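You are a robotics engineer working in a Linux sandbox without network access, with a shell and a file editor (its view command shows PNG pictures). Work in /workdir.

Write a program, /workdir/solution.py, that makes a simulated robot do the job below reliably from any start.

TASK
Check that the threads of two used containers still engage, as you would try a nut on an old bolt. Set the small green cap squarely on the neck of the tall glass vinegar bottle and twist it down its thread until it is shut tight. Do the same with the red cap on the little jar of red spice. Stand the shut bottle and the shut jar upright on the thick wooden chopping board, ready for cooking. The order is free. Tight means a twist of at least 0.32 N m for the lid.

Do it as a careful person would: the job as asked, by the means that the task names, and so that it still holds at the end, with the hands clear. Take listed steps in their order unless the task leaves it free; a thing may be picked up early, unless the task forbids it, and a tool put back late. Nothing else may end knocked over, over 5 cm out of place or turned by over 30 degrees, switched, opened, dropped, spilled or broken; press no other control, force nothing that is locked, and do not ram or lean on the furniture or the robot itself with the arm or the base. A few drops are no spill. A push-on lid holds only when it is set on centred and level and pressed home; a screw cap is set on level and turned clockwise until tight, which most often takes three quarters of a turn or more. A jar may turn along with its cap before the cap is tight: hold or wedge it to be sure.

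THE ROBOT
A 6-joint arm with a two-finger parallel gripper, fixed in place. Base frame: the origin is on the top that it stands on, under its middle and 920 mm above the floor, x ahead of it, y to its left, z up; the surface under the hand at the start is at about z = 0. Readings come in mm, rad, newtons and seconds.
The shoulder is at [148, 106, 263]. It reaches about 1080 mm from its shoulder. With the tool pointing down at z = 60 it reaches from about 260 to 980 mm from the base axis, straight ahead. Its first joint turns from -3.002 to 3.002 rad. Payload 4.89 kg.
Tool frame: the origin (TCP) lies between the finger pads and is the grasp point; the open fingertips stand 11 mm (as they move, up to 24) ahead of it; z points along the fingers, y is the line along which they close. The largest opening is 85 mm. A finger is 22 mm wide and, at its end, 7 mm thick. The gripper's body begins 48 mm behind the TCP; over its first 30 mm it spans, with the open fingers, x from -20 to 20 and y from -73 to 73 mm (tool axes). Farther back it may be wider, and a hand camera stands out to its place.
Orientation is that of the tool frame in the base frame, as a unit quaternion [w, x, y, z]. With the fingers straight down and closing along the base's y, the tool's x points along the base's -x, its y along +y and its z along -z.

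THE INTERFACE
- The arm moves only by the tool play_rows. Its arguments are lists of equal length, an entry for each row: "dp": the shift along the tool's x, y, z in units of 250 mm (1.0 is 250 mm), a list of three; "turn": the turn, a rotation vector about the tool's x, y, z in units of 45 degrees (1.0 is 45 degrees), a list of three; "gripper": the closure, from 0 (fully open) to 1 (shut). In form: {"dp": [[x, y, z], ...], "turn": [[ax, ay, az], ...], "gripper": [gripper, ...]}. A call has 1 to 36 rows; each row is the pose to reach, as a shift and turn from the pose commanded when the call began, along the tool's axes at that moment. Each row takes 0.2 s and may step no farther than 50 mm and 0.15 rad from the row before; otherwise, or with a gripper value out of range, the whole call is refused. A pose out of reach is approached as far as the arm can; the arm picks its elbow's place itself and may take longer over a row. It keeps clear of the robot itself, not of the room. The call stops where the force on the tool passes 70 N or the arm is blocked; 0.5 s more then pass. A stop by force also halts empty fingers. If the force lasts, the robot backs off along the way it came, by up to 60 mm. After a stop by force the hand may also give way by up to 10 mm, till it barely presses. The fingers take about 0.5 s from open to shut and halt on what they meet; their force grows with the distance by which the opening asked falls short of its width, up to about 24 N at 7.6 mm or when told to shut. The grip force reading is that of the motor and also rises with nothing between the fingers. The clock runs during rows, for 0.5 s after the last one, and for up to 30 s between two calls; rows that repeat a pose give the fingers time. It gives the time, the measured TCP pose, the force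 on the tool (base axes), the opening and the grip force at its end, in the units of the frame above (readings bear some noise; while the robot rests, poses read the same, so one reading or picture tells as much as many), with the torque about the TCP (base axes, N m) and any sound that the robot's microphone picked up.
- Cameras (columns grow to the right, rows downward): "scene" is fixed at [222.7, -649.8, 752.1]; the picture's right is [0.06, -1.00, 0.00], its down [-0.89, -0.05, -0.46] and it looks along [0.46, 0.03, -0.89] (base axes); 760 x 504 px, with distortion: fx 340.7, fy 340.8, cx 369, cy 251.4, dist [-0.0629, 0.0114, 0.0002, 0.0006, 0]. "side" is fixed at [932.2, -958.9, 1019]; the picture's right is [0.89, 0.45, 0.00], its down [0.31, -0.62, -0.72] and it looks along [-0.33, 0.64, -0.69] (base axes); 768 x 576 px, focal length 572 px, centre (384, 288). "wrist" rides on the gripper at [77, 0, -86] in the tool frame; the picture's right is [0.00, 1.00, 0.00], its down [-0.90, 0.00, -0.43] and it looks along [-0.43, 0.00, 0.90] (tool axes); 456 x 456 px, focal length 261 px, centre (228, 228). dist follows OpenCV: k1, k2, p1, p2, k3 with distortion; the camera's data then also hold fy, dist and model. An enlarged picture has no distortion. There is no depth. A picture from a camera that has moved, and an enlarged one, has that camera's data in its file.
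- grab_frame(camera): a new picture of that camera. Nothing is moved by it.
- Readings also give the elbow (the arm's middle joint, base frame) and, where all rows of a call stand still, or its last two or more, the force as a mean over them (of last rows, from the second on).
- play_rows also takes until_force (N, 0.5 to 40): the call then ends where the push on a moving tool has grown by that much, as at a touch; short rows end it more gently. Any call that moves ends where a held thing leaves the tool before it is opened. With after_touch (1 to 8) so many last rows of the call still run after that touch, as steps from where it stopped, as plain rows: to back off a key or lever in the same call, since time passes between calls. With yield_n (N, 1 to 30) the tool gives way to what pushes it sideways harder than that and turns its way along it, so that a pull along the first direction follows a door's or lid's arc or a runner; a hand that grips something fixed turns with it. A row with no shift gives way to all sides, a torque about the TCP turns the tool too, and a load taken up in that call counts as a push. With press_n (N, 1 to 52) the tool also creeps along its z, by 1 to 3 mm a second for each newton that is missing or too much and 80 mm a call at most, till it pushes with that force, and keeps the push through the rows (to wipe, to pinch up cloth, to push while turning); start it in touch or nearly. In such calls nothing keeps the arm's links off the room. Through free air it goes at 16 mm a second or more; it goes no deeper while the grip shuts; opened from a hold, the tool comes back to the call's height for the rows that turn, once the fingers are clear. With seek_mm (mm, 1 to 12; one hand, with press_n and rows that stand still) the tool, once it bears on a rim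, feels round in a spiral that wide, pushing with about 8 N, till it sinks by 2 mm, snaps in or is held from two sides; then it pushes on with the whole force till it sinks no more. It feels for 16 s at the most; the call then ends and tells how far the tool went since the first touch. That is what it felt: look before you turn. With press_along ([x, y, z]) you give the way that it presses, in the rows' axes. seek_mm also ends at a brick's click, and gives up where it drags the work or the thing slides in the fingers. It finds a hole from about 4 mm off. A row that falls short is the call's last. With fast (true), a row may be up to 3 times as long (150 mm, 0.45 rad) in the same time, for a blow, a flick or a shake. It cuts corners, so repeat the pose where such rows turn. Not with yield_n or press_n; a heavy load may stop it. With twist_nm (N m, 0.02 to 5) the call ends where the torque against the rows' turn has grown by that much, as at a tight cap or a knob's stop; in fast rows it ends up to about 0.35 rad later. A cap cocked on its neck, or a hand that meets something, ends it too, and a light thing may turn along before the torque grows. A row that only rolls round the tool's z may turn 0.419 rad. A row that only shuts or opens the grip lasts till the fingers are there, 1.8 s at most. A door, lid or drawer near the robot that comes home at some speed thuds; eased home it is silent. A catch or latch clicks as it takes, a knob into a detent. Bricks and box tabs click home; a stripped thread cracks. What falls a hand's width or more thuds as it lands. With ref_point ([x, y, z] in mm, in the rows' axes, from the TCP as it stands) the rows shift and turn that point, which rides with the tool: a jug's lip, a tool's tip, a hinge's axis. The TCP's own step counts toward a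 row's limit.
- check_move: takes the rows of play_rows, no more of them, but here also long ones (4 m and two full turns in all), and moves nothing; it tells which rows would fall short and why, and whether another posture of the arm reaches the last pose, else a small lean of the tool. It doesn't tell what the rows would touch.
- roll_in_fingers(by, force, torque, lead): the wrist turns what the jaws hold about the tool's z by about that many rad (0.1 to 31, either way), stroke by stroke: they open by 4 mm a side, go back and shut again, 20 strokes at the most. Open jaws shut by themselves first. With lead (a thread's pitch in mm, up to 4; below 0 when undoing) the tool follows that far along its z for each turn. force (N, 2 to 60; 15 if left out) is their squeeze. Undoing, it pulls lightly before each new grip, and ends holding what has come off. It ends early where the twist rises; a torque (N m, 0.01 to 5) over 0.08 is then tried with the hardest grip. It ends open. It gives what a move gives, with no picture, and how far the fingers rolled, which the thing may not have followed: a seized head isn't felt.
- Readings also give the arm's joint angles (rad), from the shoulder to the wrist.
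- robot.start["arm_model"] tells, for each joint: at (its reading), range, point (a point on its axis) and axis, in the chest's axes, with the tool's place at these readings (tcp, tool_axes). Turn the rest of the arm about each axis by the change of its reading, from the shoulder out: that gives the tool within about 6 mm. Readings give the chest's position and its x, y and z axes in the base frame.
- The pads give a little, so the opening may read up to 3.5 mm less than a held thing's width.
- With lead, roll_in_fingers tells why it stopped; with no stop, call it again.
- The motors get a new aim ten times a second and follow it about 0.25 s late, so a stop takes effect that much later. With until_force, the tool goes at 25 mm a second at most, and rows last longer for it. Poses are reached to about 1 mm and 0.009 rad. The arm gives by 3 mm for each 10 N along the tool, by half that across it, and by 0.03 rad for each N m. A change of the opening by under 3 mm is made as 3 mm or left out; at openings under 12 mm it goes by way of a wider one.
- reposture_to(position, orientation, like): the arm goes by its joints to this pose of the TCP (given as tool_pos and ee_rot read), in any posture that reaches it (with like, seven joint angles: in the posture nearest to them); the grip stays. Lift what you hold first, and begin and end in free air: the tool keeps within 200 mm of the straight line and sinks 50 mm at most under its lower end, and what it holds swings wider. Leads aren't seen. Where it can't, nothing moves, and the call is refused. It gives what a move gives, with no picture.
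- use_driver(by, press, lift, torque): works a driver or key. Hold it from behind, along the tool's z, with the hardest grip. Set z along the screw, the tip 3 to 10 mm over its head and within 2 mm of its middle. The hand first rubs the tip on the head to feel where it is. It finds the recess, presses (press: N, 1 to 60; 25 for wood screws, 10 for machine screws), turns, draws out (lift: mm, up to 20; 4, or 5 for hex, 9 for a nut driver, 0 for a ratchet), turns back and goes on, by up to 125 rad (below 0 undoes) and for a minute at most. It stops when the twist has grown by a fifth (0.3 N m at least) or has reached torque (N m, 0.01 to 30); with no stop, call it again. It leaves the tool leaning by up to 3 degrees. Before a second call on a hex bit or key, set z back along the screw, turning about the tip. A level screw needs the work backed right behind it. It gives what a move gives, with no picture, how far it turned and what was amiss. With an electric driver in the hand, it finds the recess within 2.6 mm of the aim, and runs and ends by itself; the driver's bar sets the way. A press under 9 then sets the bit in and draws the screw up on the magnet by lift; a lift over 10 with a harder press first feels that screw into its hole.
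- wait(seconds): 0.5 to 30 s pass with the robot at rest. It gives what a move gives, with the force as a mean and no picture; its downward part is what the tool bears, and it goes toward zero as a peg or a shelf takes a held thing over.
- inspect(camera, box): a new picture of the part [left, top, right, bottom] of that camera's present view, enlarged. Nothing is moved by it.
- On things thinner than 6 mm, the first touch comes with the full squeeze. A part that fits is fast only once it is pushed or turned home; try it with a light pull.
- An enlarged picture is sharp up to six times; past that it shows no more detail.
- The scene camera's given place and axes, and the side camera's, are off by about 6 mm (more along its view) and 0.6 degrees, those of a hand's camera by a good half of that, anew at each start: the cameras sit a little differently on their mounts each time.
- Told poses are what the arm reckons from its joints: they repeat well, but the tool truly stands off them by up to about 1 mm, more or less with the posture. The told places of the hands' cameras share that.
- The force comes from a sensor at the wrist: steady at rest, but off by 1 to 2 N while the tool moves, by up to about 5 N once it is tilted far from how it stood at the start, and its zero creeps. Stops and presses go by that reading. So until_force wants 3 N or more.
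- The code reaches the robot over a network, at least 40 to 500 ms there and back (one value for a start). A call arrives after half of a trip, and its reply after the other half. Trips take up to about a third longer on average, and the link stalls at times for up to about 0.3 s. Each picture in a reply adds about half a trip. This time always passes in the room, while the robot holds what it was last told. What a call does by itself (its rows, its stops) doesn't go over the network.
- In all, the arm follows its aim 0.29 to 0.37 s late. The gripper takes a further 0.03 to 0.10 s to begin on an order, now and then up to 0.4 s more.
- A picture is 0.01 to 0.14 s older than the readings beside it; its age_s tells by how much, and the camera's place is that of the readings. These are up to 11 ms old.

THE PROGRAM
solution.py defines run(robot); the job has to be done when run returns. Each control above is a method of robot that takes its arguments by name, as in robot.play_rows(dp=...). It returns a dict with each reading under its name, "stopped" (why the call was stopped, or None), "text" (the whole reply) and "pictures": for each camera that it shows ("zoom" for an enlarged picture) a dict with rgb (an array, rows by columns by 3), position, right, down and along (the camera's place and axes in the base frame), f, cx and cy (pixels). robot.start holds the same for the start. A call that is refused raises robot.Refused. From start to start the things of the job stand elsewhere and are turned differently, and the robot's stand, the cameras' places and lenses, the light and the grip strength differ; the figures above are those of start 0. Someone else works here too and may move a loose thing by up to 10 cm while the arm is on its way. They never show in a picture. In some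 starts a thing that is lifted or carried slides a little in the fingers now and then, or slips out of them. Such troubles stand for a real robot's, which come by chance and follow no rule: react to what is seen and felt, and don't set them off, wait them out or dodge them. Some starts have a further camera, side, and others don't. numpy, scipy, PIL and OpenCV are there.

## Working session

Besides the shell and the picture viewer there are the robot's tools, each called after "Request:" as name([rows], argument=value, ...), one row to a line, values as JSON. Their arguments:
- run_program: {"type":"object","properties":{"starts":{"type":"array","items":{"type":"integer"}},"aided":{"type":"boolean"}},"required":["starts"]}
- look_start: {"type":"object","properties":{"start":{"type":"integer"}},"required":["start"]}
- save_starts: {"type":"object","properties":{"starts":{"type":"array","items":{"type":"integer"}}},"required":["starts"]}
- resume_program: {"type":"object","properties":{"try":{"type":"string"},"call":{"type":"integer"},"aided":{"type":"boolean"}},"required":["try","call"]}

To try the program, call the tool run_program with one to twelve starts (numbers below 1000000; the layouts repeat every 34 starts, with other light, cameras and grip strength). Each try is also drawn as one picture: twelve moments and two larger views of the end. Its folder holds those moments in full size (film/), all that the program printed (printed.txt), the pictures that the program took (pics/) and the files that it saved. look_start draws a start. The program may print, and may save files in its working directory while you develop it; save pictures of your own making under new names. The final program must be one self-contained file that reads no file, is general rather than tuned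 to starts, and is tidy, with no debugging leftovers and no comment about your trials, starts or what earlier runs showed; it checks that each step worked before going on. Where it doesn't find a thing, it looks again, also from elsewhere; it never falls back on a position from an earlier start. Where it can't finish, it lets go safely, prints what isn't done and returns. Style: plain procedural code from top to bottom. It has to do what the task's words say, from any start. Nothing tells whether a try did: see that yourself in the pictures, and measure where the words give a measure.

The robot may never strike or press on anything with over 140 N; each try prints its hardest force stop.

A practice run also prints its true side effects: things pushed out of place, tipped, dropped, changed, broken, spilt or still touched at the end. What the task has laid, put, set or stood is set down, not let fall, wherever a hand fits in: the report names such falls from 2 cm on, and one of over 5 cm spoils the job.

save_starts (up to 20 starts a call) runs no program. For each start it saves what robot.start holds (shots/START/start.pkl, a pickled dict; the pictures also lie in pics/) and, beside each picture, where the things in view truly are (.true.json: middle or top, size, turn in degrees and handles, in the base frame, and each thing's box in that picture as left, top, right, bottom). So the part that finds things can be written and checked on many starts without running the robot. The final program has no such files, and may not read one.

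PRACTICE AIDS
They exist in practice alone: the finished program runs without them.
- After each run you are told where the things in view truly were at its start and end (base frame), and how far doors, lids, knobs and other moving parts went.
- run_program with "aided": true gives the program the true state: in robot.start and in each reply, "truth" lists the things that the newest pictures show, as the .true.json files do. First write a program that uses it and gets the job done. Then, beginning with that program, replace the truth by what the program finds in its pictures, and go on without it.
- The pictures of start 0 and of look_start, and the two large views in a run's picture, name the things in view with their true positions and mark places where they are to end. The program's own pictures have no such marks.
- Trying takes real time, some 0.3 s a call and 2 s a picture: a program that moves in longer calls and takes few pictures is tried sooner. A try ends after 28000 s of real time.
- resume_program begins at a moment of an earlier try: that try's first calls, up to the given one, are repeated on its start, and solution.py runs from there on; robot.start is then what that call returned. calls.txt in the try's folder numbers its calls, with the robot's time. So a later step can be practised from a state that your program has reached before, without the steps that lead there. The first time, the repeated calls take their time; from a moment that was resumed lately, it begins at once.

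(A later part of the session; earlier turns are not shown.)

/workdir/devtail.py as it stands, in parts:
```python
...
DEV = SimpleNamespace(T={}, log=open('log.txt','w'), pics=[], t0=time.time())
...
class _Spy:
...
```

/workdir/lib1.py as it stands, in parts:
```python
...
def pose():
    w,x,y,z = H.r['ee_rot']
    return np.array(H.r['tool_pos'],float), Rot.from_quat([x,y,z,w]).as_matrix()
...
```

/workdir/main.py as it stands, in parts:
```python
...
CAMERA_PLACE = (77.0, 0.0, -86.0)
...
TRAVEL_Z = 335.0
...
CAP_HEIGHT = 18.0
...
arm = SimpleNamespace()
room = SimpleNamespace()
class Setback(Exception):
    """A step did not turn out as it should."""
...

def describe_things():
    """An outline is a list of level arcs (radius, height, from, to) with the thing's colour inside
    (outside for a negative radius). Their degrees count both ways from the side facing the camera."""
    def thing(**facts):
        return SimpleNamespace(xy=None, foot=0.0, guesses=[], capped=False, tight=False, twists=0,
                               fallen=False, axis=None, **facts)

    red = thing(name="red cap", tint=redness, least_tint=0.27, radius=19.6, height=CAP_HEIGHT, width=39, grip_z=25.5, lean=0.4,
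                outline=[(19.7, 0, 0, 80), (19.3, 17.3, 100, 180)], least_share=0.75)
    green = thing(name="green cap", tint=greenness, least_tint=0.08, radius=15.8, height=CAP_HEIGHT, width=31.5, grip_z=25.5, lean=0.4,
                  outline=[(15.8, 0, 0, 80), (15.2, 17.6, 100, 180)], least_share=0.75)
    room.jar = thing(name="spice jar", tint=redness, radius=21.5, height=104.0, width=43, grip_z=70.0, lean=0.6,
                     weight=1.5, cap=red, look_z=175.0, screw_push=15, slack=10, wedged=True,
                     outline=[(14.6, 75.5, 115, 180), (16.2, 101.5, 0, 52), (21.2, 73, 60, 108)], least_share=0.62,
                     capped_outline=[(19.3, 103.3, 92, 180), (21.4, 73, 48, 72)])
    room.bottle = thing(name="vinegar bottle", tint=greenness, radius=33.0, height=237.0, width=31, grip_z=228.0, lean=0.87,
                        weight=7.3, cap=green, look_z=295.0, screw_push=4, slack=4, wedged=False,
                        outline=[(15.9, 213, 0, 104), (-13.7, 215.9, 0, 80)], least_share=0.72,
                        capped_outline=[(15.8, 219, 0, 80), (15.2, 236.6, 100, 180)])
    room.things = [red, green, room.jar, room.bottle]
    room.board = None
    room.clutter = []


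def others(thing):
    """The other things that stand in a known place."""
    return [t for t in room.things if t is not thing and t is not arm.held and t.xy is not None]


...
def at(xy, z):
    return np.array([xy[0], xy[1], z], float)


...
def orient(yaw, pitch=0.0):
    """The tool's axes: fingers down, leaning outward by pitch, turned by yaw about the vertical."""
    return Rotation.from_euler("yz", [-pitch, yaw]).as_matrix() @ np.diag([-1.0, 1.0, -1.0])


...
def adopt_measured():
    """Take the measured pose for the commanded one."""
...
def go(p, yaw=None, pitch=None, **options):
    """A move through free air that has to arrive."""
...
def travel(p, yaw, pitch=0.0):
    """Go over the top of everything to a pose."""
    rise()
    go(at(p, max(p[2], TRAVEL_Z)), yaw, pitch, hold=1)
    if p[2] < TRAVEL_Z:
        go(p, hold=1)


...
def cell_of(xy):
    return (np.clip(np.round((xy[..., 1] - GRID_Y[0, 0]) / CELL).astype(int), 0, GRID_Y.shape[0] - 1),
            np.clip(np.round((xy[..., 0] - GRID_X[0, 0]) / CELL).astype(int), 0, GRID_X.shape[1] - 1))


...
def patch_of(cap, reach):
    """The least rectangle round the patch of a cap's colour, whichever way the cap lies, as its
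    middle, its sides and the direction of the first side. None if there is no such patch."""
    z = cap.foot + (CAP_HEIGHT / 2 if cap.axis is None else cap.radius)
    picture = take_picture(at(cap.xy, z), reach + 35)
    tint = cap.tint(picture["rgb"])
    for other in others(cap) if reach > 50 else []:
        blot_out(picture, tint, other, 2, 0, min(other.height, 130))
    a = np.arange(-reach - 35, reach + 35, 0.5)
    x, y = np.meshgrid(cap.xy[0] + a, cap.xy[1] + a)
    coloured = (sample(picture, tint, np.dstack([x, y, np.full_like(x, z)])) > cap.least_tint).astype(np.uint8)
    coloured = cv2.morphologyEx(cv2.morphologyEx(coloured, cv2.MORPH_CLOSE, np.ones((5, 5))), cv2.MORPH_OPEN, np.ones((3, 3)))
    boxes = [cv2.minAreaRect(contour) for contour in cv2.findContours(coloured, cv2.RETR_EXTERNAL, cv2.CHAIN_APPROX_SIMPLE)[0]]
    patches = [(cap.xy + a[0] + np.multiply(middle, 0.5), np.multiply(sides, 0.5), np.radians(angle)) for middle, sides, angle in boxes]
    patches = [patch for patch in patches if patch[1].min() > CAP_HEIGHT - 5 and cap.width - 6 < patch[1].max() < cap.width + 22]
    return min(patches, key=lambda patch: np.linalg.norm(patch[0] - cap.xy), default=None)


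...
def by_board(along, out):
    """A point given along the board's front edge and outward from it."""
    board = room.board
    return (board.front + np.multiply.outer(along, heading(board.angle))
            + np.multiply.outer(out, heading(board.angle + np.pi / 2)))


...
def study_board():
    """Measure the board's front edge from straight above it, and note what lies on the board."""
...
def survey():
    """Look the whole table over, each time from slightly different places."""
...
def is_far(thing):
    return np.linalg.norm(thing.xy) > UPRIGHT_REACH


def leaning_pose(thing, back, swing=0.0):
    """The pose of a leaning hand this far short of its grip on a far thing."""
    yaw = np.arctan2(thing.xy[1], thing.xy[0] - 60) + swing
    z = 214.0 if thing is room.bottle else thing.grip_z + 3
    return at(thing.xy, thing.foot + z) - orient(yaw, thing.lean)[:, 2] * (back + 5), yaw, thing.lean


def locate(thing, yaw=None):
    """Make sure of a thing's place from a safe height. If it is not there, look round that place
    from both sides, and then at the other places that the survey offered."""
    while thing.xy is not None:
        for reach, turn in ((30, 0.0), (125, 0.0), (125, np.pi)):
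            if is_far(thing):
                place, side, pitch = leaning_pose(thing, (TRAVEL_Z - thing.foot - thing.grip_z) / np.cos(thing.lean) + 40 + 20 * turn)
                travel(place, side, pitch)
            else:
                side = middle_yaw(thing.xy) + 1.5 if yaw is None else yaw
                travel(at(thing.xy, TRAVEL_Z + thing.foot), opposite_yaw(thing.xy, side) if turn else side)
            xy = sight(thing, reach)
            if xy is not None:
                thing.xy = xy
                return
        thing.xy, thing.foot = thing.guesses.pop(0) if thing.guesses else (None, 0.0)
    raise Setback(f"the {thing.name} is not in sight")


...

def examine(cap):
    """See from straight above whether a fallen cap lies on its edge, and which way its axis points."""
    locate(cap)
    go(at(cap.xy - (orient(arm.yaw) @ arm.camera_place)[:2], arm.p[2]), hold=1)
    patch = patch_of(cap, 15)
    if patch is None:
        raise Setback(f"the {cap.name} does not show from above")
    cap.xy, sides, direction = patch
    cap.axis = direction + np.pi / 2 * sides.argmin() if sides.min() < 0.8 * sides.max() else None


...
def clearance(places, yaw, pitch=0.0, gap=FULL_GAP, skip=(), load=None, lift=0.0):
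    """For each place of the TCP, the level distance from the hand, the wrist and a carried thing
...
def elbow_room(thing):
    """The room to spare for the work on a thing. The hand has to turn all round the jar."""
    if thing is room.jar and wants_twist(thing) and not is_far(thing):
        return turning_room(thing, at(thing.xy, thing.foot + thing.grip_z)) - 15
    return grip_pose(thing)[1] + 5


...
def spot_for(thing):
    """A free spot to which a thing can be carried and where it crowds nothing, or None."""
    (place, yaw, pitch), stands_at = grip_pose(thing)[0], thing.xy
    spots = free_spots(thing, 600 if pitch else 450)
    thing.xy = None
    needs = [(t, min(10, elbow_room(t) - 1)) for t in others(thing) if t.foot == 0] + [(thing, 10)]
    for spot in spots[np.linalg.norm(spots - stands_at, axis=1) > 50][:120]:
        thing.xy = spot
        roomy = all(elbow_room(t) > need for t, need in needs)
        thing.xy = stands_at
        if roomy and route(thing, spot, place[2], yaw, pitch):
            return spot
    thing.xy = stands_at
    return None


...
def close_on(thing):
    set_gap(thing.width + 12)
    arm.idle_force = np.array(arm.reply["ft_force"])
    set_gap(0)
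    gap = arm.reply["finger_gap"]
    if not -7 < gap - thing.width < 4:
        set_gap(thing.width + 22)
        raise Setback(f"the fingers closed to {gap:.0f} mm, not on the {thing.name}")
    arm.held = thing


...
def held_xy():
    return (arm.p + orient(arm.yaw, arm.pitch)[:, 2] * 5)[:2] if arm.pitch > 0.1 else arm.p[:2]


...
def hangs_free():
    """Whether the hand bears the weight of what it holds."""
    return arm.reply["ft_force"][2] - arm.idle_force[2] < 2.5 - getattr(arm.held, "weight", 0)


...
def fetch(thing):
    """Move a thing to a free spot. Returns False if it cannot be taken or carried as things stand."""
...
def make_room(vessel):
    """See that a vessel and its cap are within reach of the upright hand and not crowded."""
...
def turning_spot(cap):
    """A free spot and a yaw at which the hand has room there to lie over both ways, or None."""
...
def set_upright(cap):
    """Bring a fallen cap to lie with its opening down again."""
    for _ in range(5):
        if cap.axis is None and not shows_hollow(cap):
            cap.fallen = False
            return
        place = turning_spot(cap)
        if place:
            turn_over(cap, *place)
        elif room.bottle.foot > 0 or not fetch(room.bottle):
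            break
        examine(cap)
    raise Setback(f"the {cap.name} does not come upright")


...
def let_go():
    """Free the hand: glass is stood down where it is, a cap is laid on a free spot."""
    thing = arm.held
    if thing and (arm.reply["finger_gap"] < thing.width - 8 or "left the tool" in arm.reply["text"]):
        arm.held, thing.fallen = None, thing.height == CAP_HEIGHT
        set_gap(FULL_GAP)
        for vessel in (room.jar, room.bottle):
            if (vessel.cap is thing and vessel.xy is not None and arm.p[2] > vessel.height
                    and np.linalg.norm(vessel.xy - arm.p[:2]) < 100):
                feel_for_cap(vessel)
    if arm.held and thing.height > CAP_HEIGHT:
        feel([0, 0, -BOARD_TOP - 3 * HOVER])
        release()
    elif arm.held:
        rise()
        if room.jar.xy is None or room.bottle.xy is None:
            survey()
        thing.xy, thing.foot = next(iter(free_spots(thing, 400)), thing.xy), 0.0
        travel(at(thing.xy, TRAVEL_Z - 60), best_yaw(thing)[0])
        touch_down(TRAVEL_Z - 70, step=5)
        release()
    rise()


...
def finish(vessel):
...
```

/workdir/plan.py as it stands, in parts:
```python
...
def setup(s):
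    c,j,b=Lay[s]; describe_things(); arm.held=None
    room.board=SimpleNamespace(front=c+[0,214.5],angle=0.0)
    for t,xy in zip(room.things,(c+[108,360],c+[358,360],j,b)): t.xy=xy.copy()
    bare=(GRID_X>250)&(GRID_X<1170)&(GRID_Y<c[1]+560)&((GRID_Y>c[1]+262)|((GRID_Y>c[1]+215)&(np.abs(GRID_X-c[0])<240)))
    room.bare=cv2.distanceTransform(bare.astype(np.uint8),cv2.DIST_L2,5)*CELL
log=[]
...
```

```bash
cd /workdir && grep -n 'lean\b\|lean=' main.py && python - <<'EOF'
s=open('main.py').read()
def rep(a,b):
    global s
    assert s.count(a)==1,(s.count(a),a)
    s=s.replace(a,b)
a=s.index('def describe_things():'); b=s.index('    room.things = [')
s=s[:a]+'''def describe_things():
    """An outline is a list of level arcs (radius, height, from, to) with the thing's colour inside
    (outside for a negative radius). Their degrees count both ways from the side facing the camera.
    A far grip is the hand's lean, the height that it aims at and how far short of that the TCP stays."""
    def thing(**facts):
        return SimpleNamespace(xy=None, foot=0.0, guesses=[], capped=False, tight=False, twists=0,
                               fallen=False, axis=None, **facts)

    def cap(**facts):
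        return thing(height=CAP_HEIGHT, weight=0.0, grip_z=25.5, far_grip=(0.52, 10.0, 20.0), least_share=0.75, **facts)

    red = cap(name="red cap", tint=redness, least_tint=0.27, radius=19.6, width=39,
              outline=[(19.7, 0, 0, 80), (19.3, 17.3, 100, 180)])
    green = cap(name="green cap", tint=greenness, least_tint=0.08, radius=15.8, width=31.5,
                outline=[(15.8, 0, 0, 80), (15.2, 17.6, 100, 180)])
    room.jar = thing(name="spice jar", cap=red, tint=redness, radius=21.5, width=43, height=104.0, weight=1.5,
                     grip_z=70.0, far_grip=(0.6, 73.0, 5.0), look_z=175.0, screw_push=15, slack=10, wedged=True,
                     outline=[(14.6, 75.5, 115, 180), (16.2, 101.5, 0, 52), (21.2, 73, 60, 108)], least_share=0.62,
                     capped_outline=[(19.3, 103.3, 92, 180), (21.4, 73, 48, 72)])
    room.bottle = thing(name="vinegar bottle", cap=green, tint=greenness, radius=33.0, width=31, height=237.0, weight=7.3,
                        grip_z=228.0, far_grip=(0.87, 214.0, 5.0), look_z=295.0, screw_push=4, slack=4, wedged=False,
                        outline=[(15.9, 213, 0, 104), (-13.7, 215.9, 0, 80)], least_share=0.72,
                        capped_outline=[(15.8, 219, 0, 80), (15.2, 236.6, 100, 180)])
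'''+s[b:]
rep('''    z = 214.0 if thing is room.bottle else thing.grip_z + 3
    return at(thing.xy, thing.foot + z) - orient(yaw, thing.lean)[:, 2] * (back + 5), yaw, thing.lean
''','''    lean, z, short = thing.far_grip
    return at(thing.xy, thing.foot + z) - orient(yaw, lean)[:, 2] * (back + short), yaw, lean
''')
rep('''                place, side, pitch = leaning_pose(thing, (TRAVEL_Z - thing.foot - thing.grip_z) / np.cos(thing.lean) + 40 + 20 * turn)
                travel(place, side, pitch)
''','''                back = (TRAVEL_Z - thing.foot - thing.grip_z) / np.cos(thing.far_grip[0])
                travel(*leaning_pose(thing, back + 40 + 20 * turn))
''')
rep('''    return (arm.p + orient(arm.yaw, arm.pitch)[:, 2] * 5)[:2] if arm.pitch > 0.1 else arm.p[:2]
''','''    return (arm.p + orient(arm.yaw, arm.pitch)[:, 2] * arm.held.far_grip[2])[:2] if arm.pitch > 0.1 else arm.p[:2]
''')
rep('getattr(arm.held, "weight", 0)','arm.held.weight')
rep('''    patches = [patch for patch in patches if patch[1].min() > CAP_HEIGHT - 5 and cap.width - 6 < patch[1].max() < cap.width + 22]
''','''    longest = cap.width + 20 + 20 * np.linalg.norm(picture["position"][:2] - cap.xy) / (picture["position"][2] - z)
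    patches = [patch for patch in patches if patch[1].min() > CAP_HEIGHT - 5 and cap.width - 6 < patch[1].max() < longest]
''')
rep('''    locate(cap)
    go(at(cap.xy - (orient''','''    cap.axis = None
    locate(cap)
    if is_far(cap):
        return
    go(at(cap.xy - (orient''')
rep('''    if not -7 < gap - thing.width < 4:
''','''    if not (CAP_HEIGHT if thing.fallen else thing.width) - 7 < gap < thing.width + 4:
''')
rep('arm.reply["finger_gap"] < thing.width - 8','arm.reply["finger_gap"] < CAP_HEIGHT - 7')
rep('''    for _ in range(5):
        if cap.axis is None and not''','''    for _ in range(5):
        examine(cap)
        if cap.axis is None and not''')
rep('''            break
        examine(cap)
''','''            break
''')
open('main.py','w').write(s)
EOF
cat > exp7.py <<'EOF'

def run(robot):
    robot = _Spy(robot)
    arm.robot, arm.reply, arm.held = robot, robot.start, None
    arm.closure, arm.surveys, arm.camera_place = 0.0, 0, np.array(CAMERA_PLACE)
    adopt_measured(); describe_things(); DEV.limit = 900
    room.jar.capped = room.jar.tight = True; room.things[1].fallen = True
    lost = True
    for _ in range(4):
        try:
            if lost: let_go(); survey(); study_board(); lost = False
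            finish(room.bottle); break
        except Setback as t:
            print('again', t); lost = arm.held is not None or not isinstance(t, Hitch)
EOF
./mke exp7.py; sed -n '/^def set_upright/,/^# ---/p' main.py
```

```text
21:UPRIGHT_REACH = 890.0   # farther out the hand has to lean
74:    red = thing(name="red cap", tint=redness, least_tint=0.27, radius=19.6, height=CAP_HEIGHT, width=39, grip_z=25.5, lean=0.4,
76:    green = thing(name="green cap", tint=greenness, least_tint=0.08, radius=15.8, height=CAP_HEIGHT, width=31.5, grip_z=25.5, lean=0.4,
78:    room.jar = thing(name="spice jar", tint=redness, radius=21.5, height=104.0, width=43, grip_z=70.0, lean=0.6,
82:    room.bottle = thing(name="vinegar bottle", tint=greenness, radius=33.0, height=237.0, width=31, grip_z=228.0, lean=0.87,
495:    return at(thing.xy, thing.foot + z) - orient(yaw, thing.lean)[:, 2] * (back + 5), yaw, thing.lean
504:                place, side, pitch = leaning_pose(thing, (TRAVEL_Z - thing.foot - thing.grip_z) / np.cos(thing.lean) + 40 + 20 * turn)
def set_upright(cap):
    """Bring a fallen cap to lie with its opening down again."""
    for _ in range(5):
        examine(cap)
        if cap.axis is None and not shows_hollow(cap):
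            cap.fallen = False
            return
        place = turning_spot(cap)
        if place:
            turn_over(cap, *place)
        elif room.bottle.foot > 0 or not fetch(room.bottle):
            break
    raise Setback(f"the {cap.name} does not come upright")


# ---------------------------------------------------------------- the steps of the job
```

Request:
resume_program(try="036_start111", call=189, aided=true)

```text
start 111: the program ran to its end; ended at 552 s after 146 calls; force stops 0; side effects: none; picture: runs/038_start111/film.png
truly, at the start (base frame, mm): vinegar bottle middle [708.0, -61.0, 117.0], turned 69.0 degrees; spice jar middle [497.0, 81.0, 50.0], turned 126.0 degrees; chopping board middle [422.0, -410.0, 20.0], turned 180.0 degrees; lid middle [530.0, -50.0, 9.0], turned 180.0 degrees; lid middle [780.0, -50.0, 9.0], turned 180.0 degrees
truly, at the end (base frame, mm): vinegar bottle middle [342.0, -257.0, 157.0], turned 6.0 degrees; spice jar middle [446.0, -240.0, 90.0], turned -19.0 degrees; chopping board middle [421.0, -413.0, 20.0], turned -180.0 degrees; lid middle [342.0, -257.0, 268.0], turned -37.0 degrees; lid middle [446.0, -240.0, 135.0], turned -138.0 degrees; glass water bowl middle [431.0, -413.0, 83.0], turned -180.0 degrees; peeled potato middle [569.0, -295.0, 63.0], turned -161.0 degrees; potato middle [84.0, -325.0, 72.0], turned 136.0 degrees; potato middle [95.0, -398.0, 88.0], turned -85.0 degrees
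```

```bash
cd /workdir; ./lg 111 . 180 | grep -vE ' move | wait |hangs_free' | head -40
```

```text
 88 16 survey red c None +0 | green [975. -60.] +0 | spice [444. -240.] e[-2. 0.] +0 | vineg [588. -51.] e[0. 0.] +1
 109 18 study_board [423. -198.8] 0.013 clutter 140 true [421, -413, 20]
 122 20 patch_of (([976.2, -61. ]), ([31. , 43.5]), np.float64(1.5707963267948966)) true [976, -60, 9]
 122 20 examine green [976.2 -61. ] e[0.2 -1. ] axis None true {'centre': [976, -60, 9], 'tilt': 0, 'yaw': 162}
 136 22 route (19, [([850., -50.])])
 150 25 patch_of (([977. , -61.3]), ([31.1, 43.7]), np.float64(1.5273453888716544)) true [976, -60, 9]
 160 27 patch_of (([975.9, -59.8]), ([31., 48.]), np.float64(1.1525720444702534)) true [976, -60, 9]
 168 29 patch_of (([976.1, -60.9]), ([48.1, 30.8]), np.float64(0.24497867926188402)) true [976, -60, 9]
 175 31 patch_of (([975. , -61.3]), ([30.5, 50.5]), np.float64(1.5707963267948966)) true [976, -60, 9]
 187 34 close_on green cap gap 31.5 f 34.3 p [968.5 -60.5 27.5] true [976, -62, 9] t1
 187 34 take_leaning green [977.8 -60.5] e[1.8 1.5]
 187 34 route (19, [([850., -50.])])
 228 39 feel True [841. -50.4 27.8] F [-0.6, -0.2, 3.8]
 233 41 release gre [849, -52, 9] t0
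 233 41 fetch true [849, -52, 9] t0 t=383
 251 44 patch_of (([850. , -51.3]), ([33.4, 30.7]), np.float64(1.1659044946774626)) true [849, -52, 9]
 256 46 patch_of (([851.2, -51. ]), ([30.5, 30.5]), np.float64(1.5707963267948966)) true [849, -52, 9]
 256 46 examine green [851.2 -51. ] e[2.2 1. ] axis None true {'centre': [849, -52, 9], 'tilt': 0, 'yaw': 162}
 265 48 patch_of (([849.2, -52.3]), ([30.5, 33. ]), np.float64(1.5707963267948966)) true [849, -52, 9]
 275 50 patch_of (([847.2, -51.8]), ([30., 37.]), np.float64(1.5707963267948966)) true [849, -52, 9]
 278 51 shows_hollow False tilt 0
 318 62 centre_on green [848.9 -51.2] e[-0.1 0.8] cam [74.1 1. ]
 352 69 close_on green cap gap 31.3 f 33.9 p [848.8 -51.7 25.1] true [849, -52, 9] t0
 413 80 centre_on vineg [591.3 -50.8] e[0.3 0.2] cam [75.4 1.1]
 439 83 feel True [591.3 -51.4 242.4] F [-0.3, 0, 0.9]
 517 91 release vin [589, -59, 117] t0 gre [589, -59, 228] t0
 523 93 run_down True true [589, -59, 117] t0 cap [589, -59, 228] t0 turned 246
 523 93 put_cap_on true [589, -59, 117] t0 cap [589, -59, 228] t0 turned 246 t=464
 627 121 stray_of 1.4 vineg [587.5 -60.5] e[-2.5 -0.5]
 627 121 tighten true [590, -60, 117] t0 cap [590, -60, 228] t0 turned 271 t=504
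 652 130 close_on vinegar bottle gap 30.9 f 33.8 p [590.2 -57.1 228.1] true [590, -60, 117] t0 cap [590, -60, 228] t0 turned 271
 652 130 route (19, [([342.4, -154.9])])
 708 138 feel True [342.8 -155. 228.4] F [0.4, -0.3, -5.7]
 731 141 feel True [342.9 -254.8 268.2] F [0.6, 0, -5.8]
 735 143 release vin [342, -257, 157] t0 gre [342, -257, 268] t0
 735 143 stand_on_board true [342, -257, 157] t0 cap [342, -257, 268] t0 turned 271 t=546
```

```bash
cd /workdir && ./lg 111 'hangs_free|!!' 150 | head -6; python - <<'EOF'
s=open('main.py').read()
def rep(a,b):
    global s
    assert s.count(a)==1,(s.count(a),a)
    s=s.replace(a,b)
rep('''        roomy = all(elbow_room(t) > need for t, need in needs)
''','''        roomy = (clearance(at(spot, place[2]), yaw, pitch, thing.width + 22, skip=[thing])[0] > 5
                 and all(elbow_room(t) > need for t, need in needs))
''')
open('main.py','w').write(s)
EOF
cat plan.py; echo ----; cat plan2.py | head -60
```

```text
 197 36 hangs_free True p [925.6 -56.8 46.7] dF [0.3 -0.5 -0.1] M [0.08, 0.12, 0.13] true [934, -58, 28] t1
 204 37 hangs_free True p [883. -53.7 47.3] dF [0.8 -0.4 -0.3] M [0.06, 0.16, 0.12] true [891, -55, 29] t1
 210 38 hangs_free True p [840.9 -50.3 47. ] dF [0.7 -0.4 -0.6] M [0.06, 0.13, 0.12] true [848, -51, 29] t1
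 666 132 hangs_free True p [548.8 -73.4 246.6] dF [0.4 0.3 -8. ] M [0.05, 0.1, 0] true [549, -76, 135] t0 ca
 672 133 hangs_free True p [507.5 -89.4 246.4] dF [0.4 0.2 -7.6] M [0.05, 0.11, -0.01] true [507, -92, 135] t0 ca
 678 134 hangs_free True p [466.5 -106.3 246.5] dF [0.8 0.4 -8. ] M [0.02, 0.14, -0.01] true [466, -109, 135] t0 c
import json,glob,numpy as np,cv2,time,sys
import main as M
from main import *
Lay=[]
for s in range(34):
    T={}
    for f in glob.glob(f'shots/{s}/**/*.true.json',recursive=True):
        J=json.load(open(f)); J=J if isinstance(J,list) else J.get('things',J)
        for t in J: T[t['name']]=np.array(t['centre'][:2],float)
    Lay.append((T['chopping board'],T['spice jar'],T['vinegar bottle']))
def setup(s):
    c,j,b=Lay[s]; describe_things(); arm.held=None
    room.board=SimpleNamespace(front=c+[0,214.5],angle=0.0)
    for t,xy in zip(room.things,(c+[108,360],c+[358,360],j,b)): t.xy=xy.copy()
    bare=(GRID_X>250)&(GRID_X<1170)&(GRID_Y<c[1]+560)&((GRID_Y>c[1]+262)|((GRID_Y>c[1]+215)&(np.abs(GRID_X-c[0])<240)))
    room.bare=cv2.distanceTransform(bare.astype(np.uint8),cv2.DIST_L2,5)*CELL
log=[]
def _take(t,yaw): arm.held=t; arm.yaw=yaw; arm.pitch=0; arm.p=at(t.xy,t.grip_z)
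def _lean(t): arm.held=t; arm.p,arm.yaw,arm.pitch=leaning_pose(t,0)
def _carry(g):
    t=arm.held; w=route(t,g,arm.p[2],arm.yaw,arm.pitch)
    if w is None: raise Setback('no route '+t.name)
    l,w=w; log.append('%s%s%d'%(t.name[0]+'^'*(l>20),'/' if arm.pitch else '-',sum(np.linalg.norm(a-b) for a,b in zip([t.xy]+w,w)))); t.xy=np.array(g)
def _rel(): arm.held=None
M.take,M.take_leaning,M.carry,M.release,M.locate=_take,_lean,_carry,_rel,lambda *a:None
def job():
    for v in (room.jar,room.bottle):
        make_room(v)
        r=best_yaw(v.cap)[1]
        if r<-5: log.append('CAPROOM%d'%r)
        v.capped=True; v.cap.xy=None
        if v.wedged:
            a=lane(v); _take(v,0.0)
            r=clearance(arm.p,0.0,skip=[v])[0]
            if r<5: log.append('JARROOM%d'%r)
            _carry(by_board(a,v.radius+18)); v.xy=by_board(a,v.radius); _rel()
            if elbow_room(v)<10: log.append('WEDGEROOM')
        v.tight=True
        a=lane(v); _take(v,-np.pi/2); _carry(by_board(a,v.radius+12)); v.xy=by_board(a,-v.radius-22); v.foot=40; _rel()
if __name__=='__main__':
  rng=np.random.default_rng(1); bad=0; n=0
  for s in range(34):
    for k in range(int(sys.argv[1])):
        setup(s); log.clear(); t0=time.time(); mv=''
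        if k:
            while True:
                t=room.things[rng.integers(4)]; xy=t.xy+rng.uniform(50,100)*heading(rng.uniform(0,6.3))
                if room.bare[cell_of(xy)]>t.radius*.5 and all(np.linalg.norm(xy-o.xy)>o.radius+t.radius+20 for o in others(t)): break
            t.xy=xy; mv=t.name[0]
        st=[t.xy.astype(int).tolist() for t in room.things]
        try: job()
        except Setback as e: log.append('FAIL %s'%e)
        n+=1; b=any(l[0].isupper() for l in log); bad+=b
        if b or (k==0 and len(sys.argv)>2): print(s,mv,' '.join(log),st if b else '','%.1fs'%(time.time()-t0))
  print(bad,n)
----
from plan import *
rng=np.random.default_rng(2); bad=n=0; sw=[]
for s in range(34):
  for k in range(4):
    for v in (0,1):
        setup(s); make_room(room.jar)
        if v:
            room.jar.capped=room.jar.tight=True; room.jar.cap.xy=None; room.jar.xy=by_board(50,-45); room.jar.foot=40; make_room(room.bottle)
        cap=room.things[v]; ves=room.things[2+v]
        while True:
            xy=(cap.xy if k%2 else ves.xy)+rng.uniform(30,100)*heading(rng.uniform(0,6.3))
            if room.bare[cell_of(xy)]>10 and all(np.linalg.norm(xy-o.xy)>o.radius+cap.radius for o in others(cap)): break
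        cap.xy=xy; n+=1; t0=time.time()
        try:
            make_room(ves); spot,yaw=turning_spot(cap); sw.append(round(yaw-middle_yaw(spot),1))
        except Setback as e: bad+=1; print(s,v,e,[t.xy is not None and t.xy.astype(int).tolist() for t in room.things],'%.1f'%(time.time()-t0))
print(bad,n,np.unique(sw,return_counts=True))
```

```bash
cd /workdir && time python plan.py 6 2>&1 | tail -14 | cut -c1-200; cat > plan3.py <<'EOF'
from plan import *
rng=np.random.default_rng(3); bad=n=0
for s in range(34):
  for k in range(3):
    for v in (0,1):
        setup(s); make_room(room.jar)
        if v:
            room.jar.capped=room.jar.tight=True; room.jar.cap.xy=None; room.jar.xy=by_board(50,-45); room.jar.foot=40; make_room(room.bottle)
        cap=room.things[v]; ves=room.things[2+v]
        while True:
            xy=np.array([rng.uniform(300,1080),rng.uniform(-250,150)])
            if room.bare[cell_of(xy)]>10 and all(np.linalg.norm(xy-o.xy)>o.radius+cap.radius for o in others(cap)): break
        cap.xy=xy; n+=1; t0=time.time(); log.clear(); st=[t.xy is not None and t.xy.astype(int).tolist() for t in room.things]
        try:
            make_room(ves)
            if turning_spot(cap) is None:
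                if not fetch(room.bottle) or turning_spot(cap) is None: raise Setback('no turning spot')
        except Setback as e: bad+=1; print(s,v,e,st,log,'%.1f'%(time.time()-t0))
print(bad,n)
EOF
time python plan3.py 2>&1 | tail -24 | cut -c1-200
```

```text
0 204
7 0 no turning spot [[1009, -92], [780, -100], [650, 10], [940, -45]] ['v/117', 'v-387', 'r/189', 'v-56'] 3.3
9 1 no turning spot [False, [414, -138], [472, -240], [590, 10]] ['v-56'] 0.2
9 1 no turning spot [False, [821, 103], [472, -240], [590, 10]] ['v-56'] 0.2
17 0 no turning spot [[1010, -50], [730, -100], [635, -75], [925, 39]] ['v/75', 'v-382', 'r/171', 'v-63'] 4.8
18 0 there is no room to work on the spice jar [[1048, -41], [780, -100], [721, 64], [1030, 9]] ['g-50', 'v/412', 'g-134', 'g-137'] 2.2
31 0 there is no room to work on the spice jar [[927, -103], [780, -100], [704, -149], [740, 20]] ['v-130', 'g-125', 'g-56', 'g-56'] 7.3
32 0 there is no room to work on the spice jar [[358, -234], [730, -100], [547, -58], [755, 40]] ['s-50', 's-56', 's-56', 's-56'] 0.2
7 204
real	0m18.438s
user	0m18.172s
sys	0m0.266s

real	1m12.096s
user	1m11.948s
sys	0m0.221s
```

```bash
cd /workdir && cp main.py solution.py && ls runs/036_start100 runs/036_start100/film; cat runs/036_start100/pics/029_zoom.json; echo
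```

```text
runs/036_start100:
calls.txt
film
film.png
pics
printed.txt
solution.py

runs/036_start100/film:
00_0s.png
01_27s.png
02_46s.png
03_69s.png
04_93s.png
05_111s.png
06_141s.png
07_167s.png
08_208s.png
09_261s.png
10_307s.png
11_376s.png

cat: runs/036_start100/pics/029_zoom.json: No such file or directory
```

Request:
run_program(starts=[112,113,114,115,116,117,118,119,120,121,122,123])

```text
start 112: the program ran to its end; ended at 413 s after 278 calls; force stops 0; side effects: none; picture: runs/039_start112/film.png
truly, at the start (base frame, mm): vinegar bottle middle [1067.0, 6.0, 117.0], turned 110.0 degrees; spice jar middle [617.0, 103.0, 50.0], turned -18.0 degrees; chopping board middle [422.0, -410.0, 20.0], turned 180.0 degrees; lid middle [530.0, -50.0, 9.0], turned 180.0 degrees; peeled potato middle [569.0, -290.0, 63.0], turned -161.0 degrees
truly, at the end (base frame, mm): vinegar bottle middle [354.0, -253.0, 157.0], turned 47.0 degrees; spice jar middle [463.0, -238.0, 90.0], turned -168.0 degrees; chopping board middle [421.0, -412.0, 20.0], turned -180.0 degrees; lid middle [354.0, -252.0, 268.0], turned -11.0 degrees; lid middle [463.0, -238.0, 135.0], turned -72.0 degrees; peeled potato middle [570.0, -295.0, 63.0], turned -161.0 degrees; glass water bowl middle [431.0, -412.0, 83.0], turned -180.0 degrees
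truly, parts that move: cloth drawer slides from 0 (shut) to 350 (open) mm: 0 at the start, 0 to 0 on the way, 0 at the end
The spice jar is shut tight and stands on the board.
The vinegar bottle is shut tight and stands on the board.

start 113: the program ran to its end; ended at 385 s after 248 calls; force stops 0; side effects: none; picture: runs/039_start113/film.png
truly, at the start (base frame, mm): vinegar bottle middle [789.0, -9.0, 117.0], turned 53.0 degrees; spice jar middle [573.0, -185.0, 50.0], turned -62.0 degrees; chopping board middle [422.0, -460.0, 20.0], turned 180.0 degrees; glass water bowl middle [432.0, -460.0, 83.0], turned -180.0 degrees; potato middle [95.0, -448.0, 88.0], turned -85.0 degrees; potato middle [84.0, -375.0, 72.0], turned 136.0 degrees; peeled potato middle [569.0, -340.0, 63.0], turned -161.0 degrees; potato middle [43.0, -475.0, 77.0], turned 123.0 degrees
truly, at the end (base frame, mm): vinegar bottle middle [347.0, -302.0, 157.0], turned -5.0 degrees; spice jar middle [456.0, -287.0, 90.0], turned 157.0 degrees; chopping board middle [421.0, -463.0, 20.0], turned -180.0 degrees; lid middle [347.0, -302.0, 268.0], turned -37.0 degrees; lid middle [456.0, -287.0, 135.0], turned 10.0 degrees; peeled potato middle [570.0, -345.0, 63.0], turned -161.0 degrees; glass water bowl middle [431.0, -462.0, 83.0], turned -180.0 degrees
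truly, parts that move: cloth drawer slides from 0 (shut) to 350 (open) mm: 0 at the start, 0 to 0 on the way, 0 at the end
The spice jar is shut tight and stands on the board.
The vinegar bottle is shut tight and stands on the board.

start 114: the program ran to its end; ended at 471 s after 276 calls; force stops 0; side effects: none; picture: runs/039_start114/film.png
truly, at the start (base frame, mm): vinegar bottle middle [900.0, -137.0, 117.0], turned -178.0 degrees; spice jar middle [811.0, 60.0, 50.0], turned 52.0 degrees; chopping board middle [422.0, -460.0, 20.0], turned 180.0 degrees; lid middle [530.0, -100.0, 9.0], turned 180.0 degrees
truly, at the end (base frame, mm): vinegar bottle middle [349.0, -304.0, 157.0], turned 120.0 degrees; spice jar middle [460.0, -290.0, 90.0], turned -106.0 degrees; chopping board middle [421.0, -463.0, 20.0], turned -180.0 degrees; lid middle [349.0, -304.0, 268.0], turned -11.0 degrees; lid middle [460.0, -290.0, 135.0], turned -76.0 degrees; peeled potato middle [567.0, -343.0, 63.0], turned -161.0 degrees; glass water bowl middle [431.0, -463.0, 83.0], turned -180.0 degrees
The spice jar is shut tight and stands on the board.
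The vinegar bottle is shut tight and stands on the board.

start 115: the program ran to its end; ended at 433 s after 278 calls; force stops 0; side effects: spice jar/cap on the floor; picture: runs/039_start115/film.png
truly, at the start (base frame, mm): vinegar bottle middle [1027.0, -16.0, 117.0], turned 85.0 degrees; spice jar middle [844.0, 12.0, 50.0], turned -18.0 degrees; chopping board middle [422.0, -460.0, 20.0], turned 180.0 degrees; peeled potato middle [569.0, -340.0, 63.0], turned -161.0 degrees
truly, at the end (base frame, mm): vinegar bottle middle [352.0, -300.0, 157.0], turned 23.0 degrees; spice jar middle [463.0, -292.0, 90.0], turned 9.0 degrees; chopping board middle [422.0, -460.0, 20.0], turned -180.0 degrees; lid middle [352.0, -300.0, 268.0], turned -11.0 degrees; peeled potato middle [568.0, -341.0, 63.0], turned -161.0 degrees; glass water bowl middle [432.0, -461.0, 83.0], turned -180.0 degrees
truly, parts that move: cloth drawer slides from 0 (shut) to 350 (open) mm: 0 at the start, 0 to 0 on the way, 0 at the end
The spice jar is shut tight and stands on the board.
The vinegar bottle is shut tight and stands on the board.

start 116: the program ran to its end; ended at 514 s after 330 calls; force stops 0; side effects: none; picture: runs/039_start116/film.png
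truly, at the start (base frame, mm): vinegar bottle middle [919.0, -71.0, 117.0], turned 63.0 degrees; spice jar middle [678.0, 54.0, 50.0], turned 78.0 degrees; chopping board middle [472.0, -460.0, 20.0], turned 180.0 degrees; peeled potato middle [619.0, -340.0, 63.0], turned -161.0 degrees; glass water bowl middle [482.0, -460.0, 83.0], turned -180.0 degrees; lid middle [580.0, -100.0, 9.0], turned 180.0 degrees
truly, at the end (base frame, mm): vinegar bottle middle [406.0, -301.0, 157.0], turned 2.0 degrees; spice jar middle [504.0, -288.0, 90.0], turned -76.0 degrees; chopping board middle [471.0, -462.0, 20.0], turned -180.0 degrees; lid middle [406.0, -301.0, 268.0], turned 3.0 degrees; lid middle [504.0, -288.0, 135.0], turned -120.0 degrees; peeled potato middle [620.0, -345.0, 63.0], turned -161.0 degrees; glass water bowl middle [481.0, -462.0, 83.0], turned -180.0 degrees
Trying again: the red cap slipped out of the fingers
The spice jar is shut tight and stands on the board.
The vinegar bottle is shut tight and stands on the board.

start 117: the program ran to its end; ended at 467 s after 297 calls; force stops 0; side effects: none; picture: runs/039_start117/film.png
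truly, at the start (base frame, mm): vinegar bottle middle [704.0, -23.0, 117.0], turned -92.0 degrees; spice jar middle [638.0, -106.0, 50.0], turned 82.0 degrees; chopping board middle [372.0, -460.0, 20.0], turned 180.0 degrees; peeled potato middle [519.0, -340.0, 63.0], turned -161.0 degrees
truly, at the end (base frame, mm): vinegar bottle middle [299.0, -302.0, 157.0], turned -151.0 degrees; spice jar middle [408.0, -289.0, 90.0], turned -53.0 degrees; chopping board middle [371.0, -461.0, 20.0], turned -180.0 degrees; lid middle [299.0, -302.0, 268.0], turned 6.0 degrees; lid middle [408.0, -289.0, 135.0], turned -176.0 degrees; peeled potato middle [520.0, -344.0, 63.0], turned -161.0 degrees; glass water bowl middle [381.0, -462.0, 83.0], turned -180.0 degrees
The spice jar is shut tight and stands on the board.
The vinegar bottle is shut tight and stands on the board.

start 118: the program ran to its end; ended at 416 s after 247 calls; force stops 0; side effects: none; picture: runs/039_start118/film.png
truly, at the start (base frame, mm): vinegar bottle middle [789.0, 66.0, 117.0], turned -69.0 degrees; spice jar middle [463.0, -180.0, 50.0], turned -4.0 degrees; chopping board middle [372.0, -460.0, 20.0], turned 180.0 degrees
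truly, at the end (base frame, mm): vinegar bottle middle [299.0, -301.0, 157.0], turned -129.0 degrees; spice jar middle [409.0, -290.0, 90.0], turned -141.0 degrees; chopping board middle [371.0, -461.0, 20.0], turned -180.0 degrees; lid middle [299.0, -301.0, 268.0], turned 11.0 degrees; lid middle [409.0, -290.0, 135.0], turned 51.0 degrees; peeled potato middle [518.0, -341.0, 63.0], turned -161.0 degrees; glass water bowl middle [382.0, -461.0, 83.0], turned -180.0 degrees
The spice jar is shut tight and stands on the board.
The vinegar bottle is shut tight and stands on the board.

start 119: the program ran to its end; ended at 425 s after 277 calls; force stops 0; side effects: none; picture: runs/039_start119/film.png
truly, at the start (base frame, mm): vinegar bottle middle [925.0, 39.0, 117.0], turned -15.0 degrees; spice jar middle [635.0, -75.0, 50.0], turned 155.0 degrees; chopping board middle [372.0, -460.0, 20.0], turned 180.0 degrees; peeled potato middle [519.0, -340.0, 63.0], turned -161.0 degrees; glass water bowl middle [382.0, -460.0, 83.0], turned -180.0 degrees
truly, at the end (base frame, mm): vinegar bottle middle [301.0, -300.0, 157.0], turned -73.0 degrees; spice jar middle [403.0, -290.0, 90.0], turned 13.0 degrees; chopping board middle [372.0, -461.0, 20.0], turned -180.0 degrees; lid middle [301.0, -300.0, 268.0], turned 11.0 degrees; lid middle [403.0, -290.0, 135.0], turned -72.0 degrees; peeled potato middle [518.0, -341.0, 63.0], turned -161.0 degrees; glass water bowl middle [382.0, -461.0, 83.0], turned -180.0 degrees
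truly, parts that move: cloth drawer slides from 0 (shut) to 350 (open) mm: 0 at the start, 0 to 0 on the way, 0 at the end
The spice jar is shut tight and stands on the board.
The vinegar bottle is shut tight and stands on the board.

start 120: the program ran to its end; ended at 444 s after 301 calls; force stops 1, the hardest at 70 N; side effects: none; picture: runs/039_start120/film.png
truly, at the start (base frame, mm): vinegar bottle middle [1030.0, 9.0, 117.0], turned 89.0 degrees; spice jar middle [721.0, 64.0, 50.0], turned -49.0 degrees; chopping board middle [422.0, -460.0, 20.0], turned 180.0 degrees; glass water bowl middle [432.0, -460.0, 83.0], turned -180.0 degrees; peeled potato middle [569.0, -340.0, 63.0], turned -161.0 degrees; potato middle [84.0, -375.0, 72.0], turned 136.0 degrees; potato middle [95.0, -448.0, 88.0], turned -85.0 degrees
truly, at the end (base frame, mm): vinegar bottle middle [356.0, -301.0, 157.0], turned 22.0 degrees; spice jar middle [456.0, -289.0, 90.0], turned 134.0 degrees; chopping board middle [421.0, -462.0, 20.0], turned -180.0 degrees; lid middle [356.0, -301.0, 268.0], turned -101.0 degrees; lid middle [456.0, -289.0, 135.0], turned -99.0 degrees; peeled potato middle [568.0, -343.0, 63.0], turned -161.0 degrees; glass water bowl middle [431.0, -462.0, 83.0], turned -180.0 degrees
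The spice jar is shut tight and stands on the board.
The vinegar bottle is shut tight and stands on the board.

start 121: the program ran to its end; ended at 442 s after 286 calls; force stops 0; side effects: none; picture: runs/039_start121/film.png
truly, at the start (base frame, mm): vinegar bottle middle [1090.0, 50.0, 117.0], turned -122.0 degrees; spice jar middle [643.0, -69.0, 50.0], turned 25.0 degrees; chopping board middle [422.0, -460.0, 20.0], turned 180.0 degrees
truly, at the end (base frame, mm): vinegar bottle middle [353.0, -303.0, 157.0], turned -180.0 degrees; spice jar middle [461.0, -291.0, 90.0], turned -105.0 degrees; chopping board middle [421.0, -462.0, 20.0], turned -180.0 degrees; lid middle [353.0, -303.0, 268.0], turned -6.0 degrees; lid middle [461.0, -291.0, 135.0], turned -131.0 degrees; peeled potato middle [568.0, -342.0, 63.0], turned -161.0 degrees; glass water bowl middle [431.0, -462.0, 83.0], turned -180.0 degrees
truly, parts that move: cloth drawer slides from 0 (shut) to 350 (open) mm: 0 at the start, 0 to 0 on the way, 0 at the end
The spice jar is shut tight and stands on the board.
The vinegar bottle is shut tight and stands on the board.

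start 122: the program ran to its end; ended at 389 s after 258 calls; force stops 0; side effects: none; picture: runs/039_start122/film.png
truly, at the start (base frame, mm): vinegar bottle middle [871.0, 30.0, 117.0], turned -78.0 degrees; spice jar middle [644.0, 62.0, 50.0], turned -104.0 degrees; chopping board middle [472.0, -460.0, 20.0], turned 180.0 degrees; glass water bowl middle [482.0, -460.0, 83.0], turned -180.0 degrees
truly, at the end (base frame, mm): vinegar bottle middle [402.0, -300.0, 157.0], turned -139.0 degrees; spice jar middle [503.0, -289.0, 90.0], turned 104.0 degrees; chopping board middle [471.0, -463.0, 20.0], turned -180.0 degrees; lid middle [402.0, -300.0, 268.0], turned -106.0 degrees; lid middle [503.0, -289.0, 135.0], turned -77.0 degrees; peeled potato middle [620.0, -345.0, 63.0], turned -161.0 degrees; glass water bowl middle [481.0, -463.0, 83.0], turned -180.0 degrees
truly, parts that move: cloth drawer slides from 0 (shut) to 350 (open) mm: 0 at the start, 0 to 0 on the way, 0 at the end
The spice jar is shut tight and stands on the board.
The vinegar bottle is shut tight and stands on the board.

start 123: the program ran to its end; ended at 460 s after 263 calls; force stops 0; side effects: none; picture: runs/039_start123/film.png
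truly, at the start (base frame, mm): vinegar bottle middle [1112.0, -6.0, 117.0], turned 109.0 degrees; spice jar middle [491.0, -25.0, 50.0], turned -66.0 degrees; chopping board middle [472.0, -460.0, 20.0], turned 180.0 degrees; potato middle [145.0, -448.0, 88.0], turned -85.0 degrees; glass water bowl middle [482.0, -460.0, 83.0], turned -180.0 degrees; potato middle [134.0, -375.0, 72.0], turned 136.0 degrees; potato middle [93.0, -475.0, 77.0], turned 123.0 degrees; potato middle [44.0, -397.0, 83.0], turned -88.0 degrees; large glass bowl middle [66.0, -408.0, 59.0], turned 180.0 degrees
truly, at the end (base frame, mm): vinegar bottle middle [404.0, -302.0, 157.0], turned 47.0 degrees; spice jar middle [504.0, -288.0, 90.0], turned 163.0 degrees; chopping board middle [471.0, -461.0, 20.0], turned -180.0 degrees; lid middle [404.0, -302.0, 268.0], turned 2.0 degrees; lid middle [504.0, -288.0, 135.0], turned -178.0 degrees; peeled potato middle [618.0, -341.0, 63.0], turned -161.0 degrees; glass water bowl middle [481.0, -461.0, 83.0], turned -180.0 degrees
The spice jar is shut tight and stands on the board.
The vinegar bottle is shut tight and stands on the board.
```

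View /workdir/runs/039_start115/film.png

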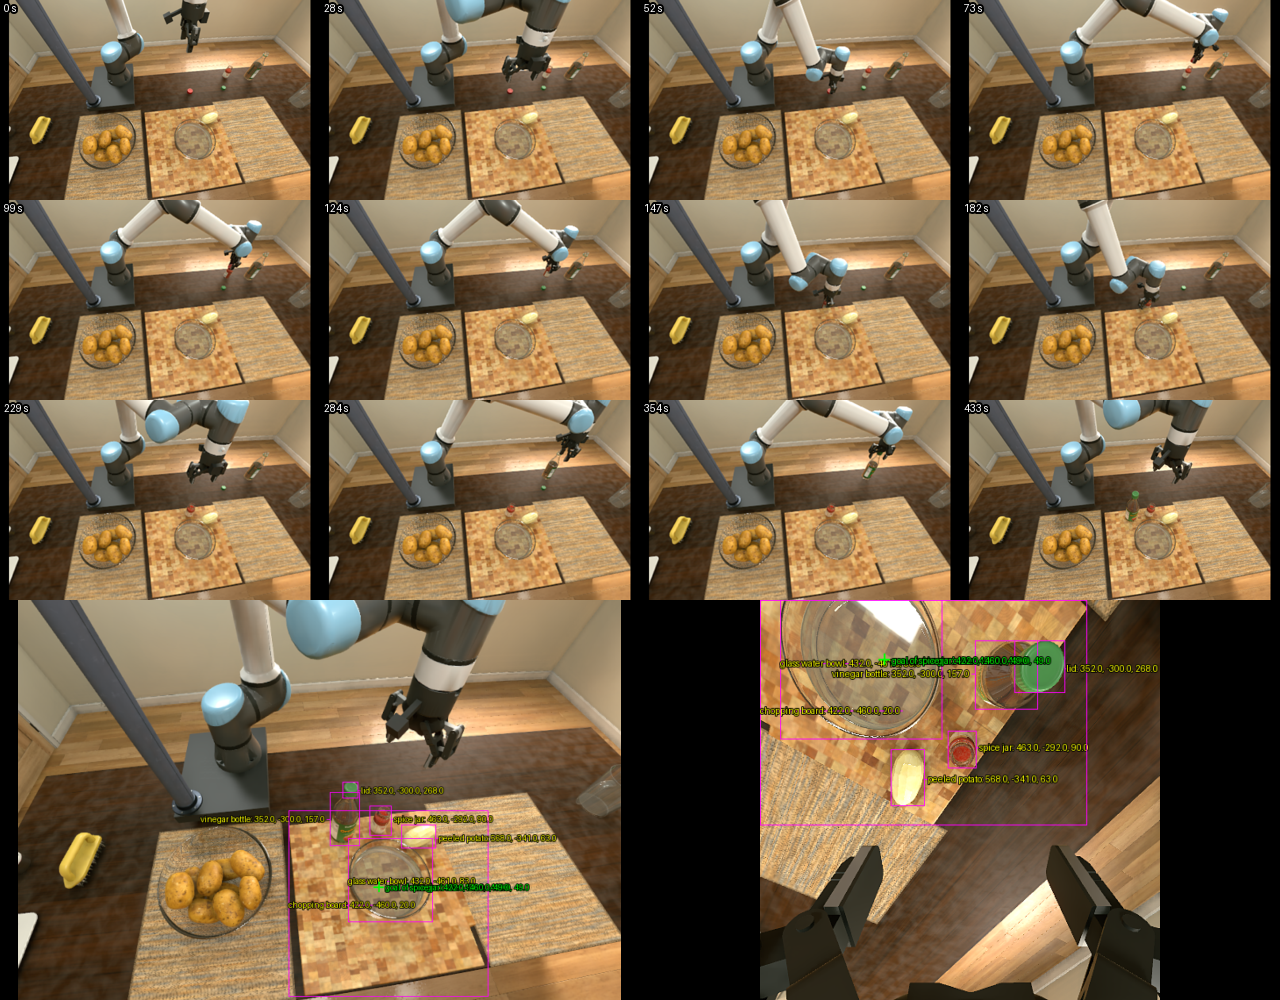

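```bash
cd /workdir; cat > sheet.py <<'EOF'
import sys,glob,os
from PIL import Image, ImageDraw
run=sys.argv[1]; a,b=int(sys.argv[2]),int(sys.argv[3])
fs=[f for f in sorted(glob.glob(f'runs/{run}/pics/*_zoom.png')) if a<=int(os.path.basename(f)[:3])<=b]
n=len(fs); W=5; S=300
o=Image.new('RGB',(S*min(n,W),S*((n+W-1)//W)))
for i,f in enumerate(fs):
    m=Image.open(f).resize((S,S)); ImageDraw.Draw(m).text((4,4),os.path.basename(f),fill='yellow'); o.paste(m,(S*(i%W),S*(i//W)))
o.save('sheet.png'); print(n)
EOF
python sheet.py 039_start115 0 200; grep -v 'play_rows$' runs/039_start115/calls.txt | sed -n '9,34p' | tr '\n' ';'
```

```text
19
19 32.0 s inspect;23 40.6 s inspect;25 43.6 s inspect;30 49.8 s inspect;41 65.9 s inspect;43 68.4 s inspect;48 74.7 s inspect;53 81.4 s wait;59 90.5 s wait;73 115.0 s inspect;98 156.6 s inspect;100 160.0 s wait;101 161.2 s wait;102 162.4 s wait;103 163.6 s wait;123 190.3 s inspect;128 195.2 s inspect;131 198.5 s inspect;134 202.1 s inspect;149 233.0 s inspect;151 236.7 s inspect;154 241.5 s inspect;156 243.7 s inspect;158 246.1 s inspect;160 248.1 s inspect;177 278.8 s inspect;
```

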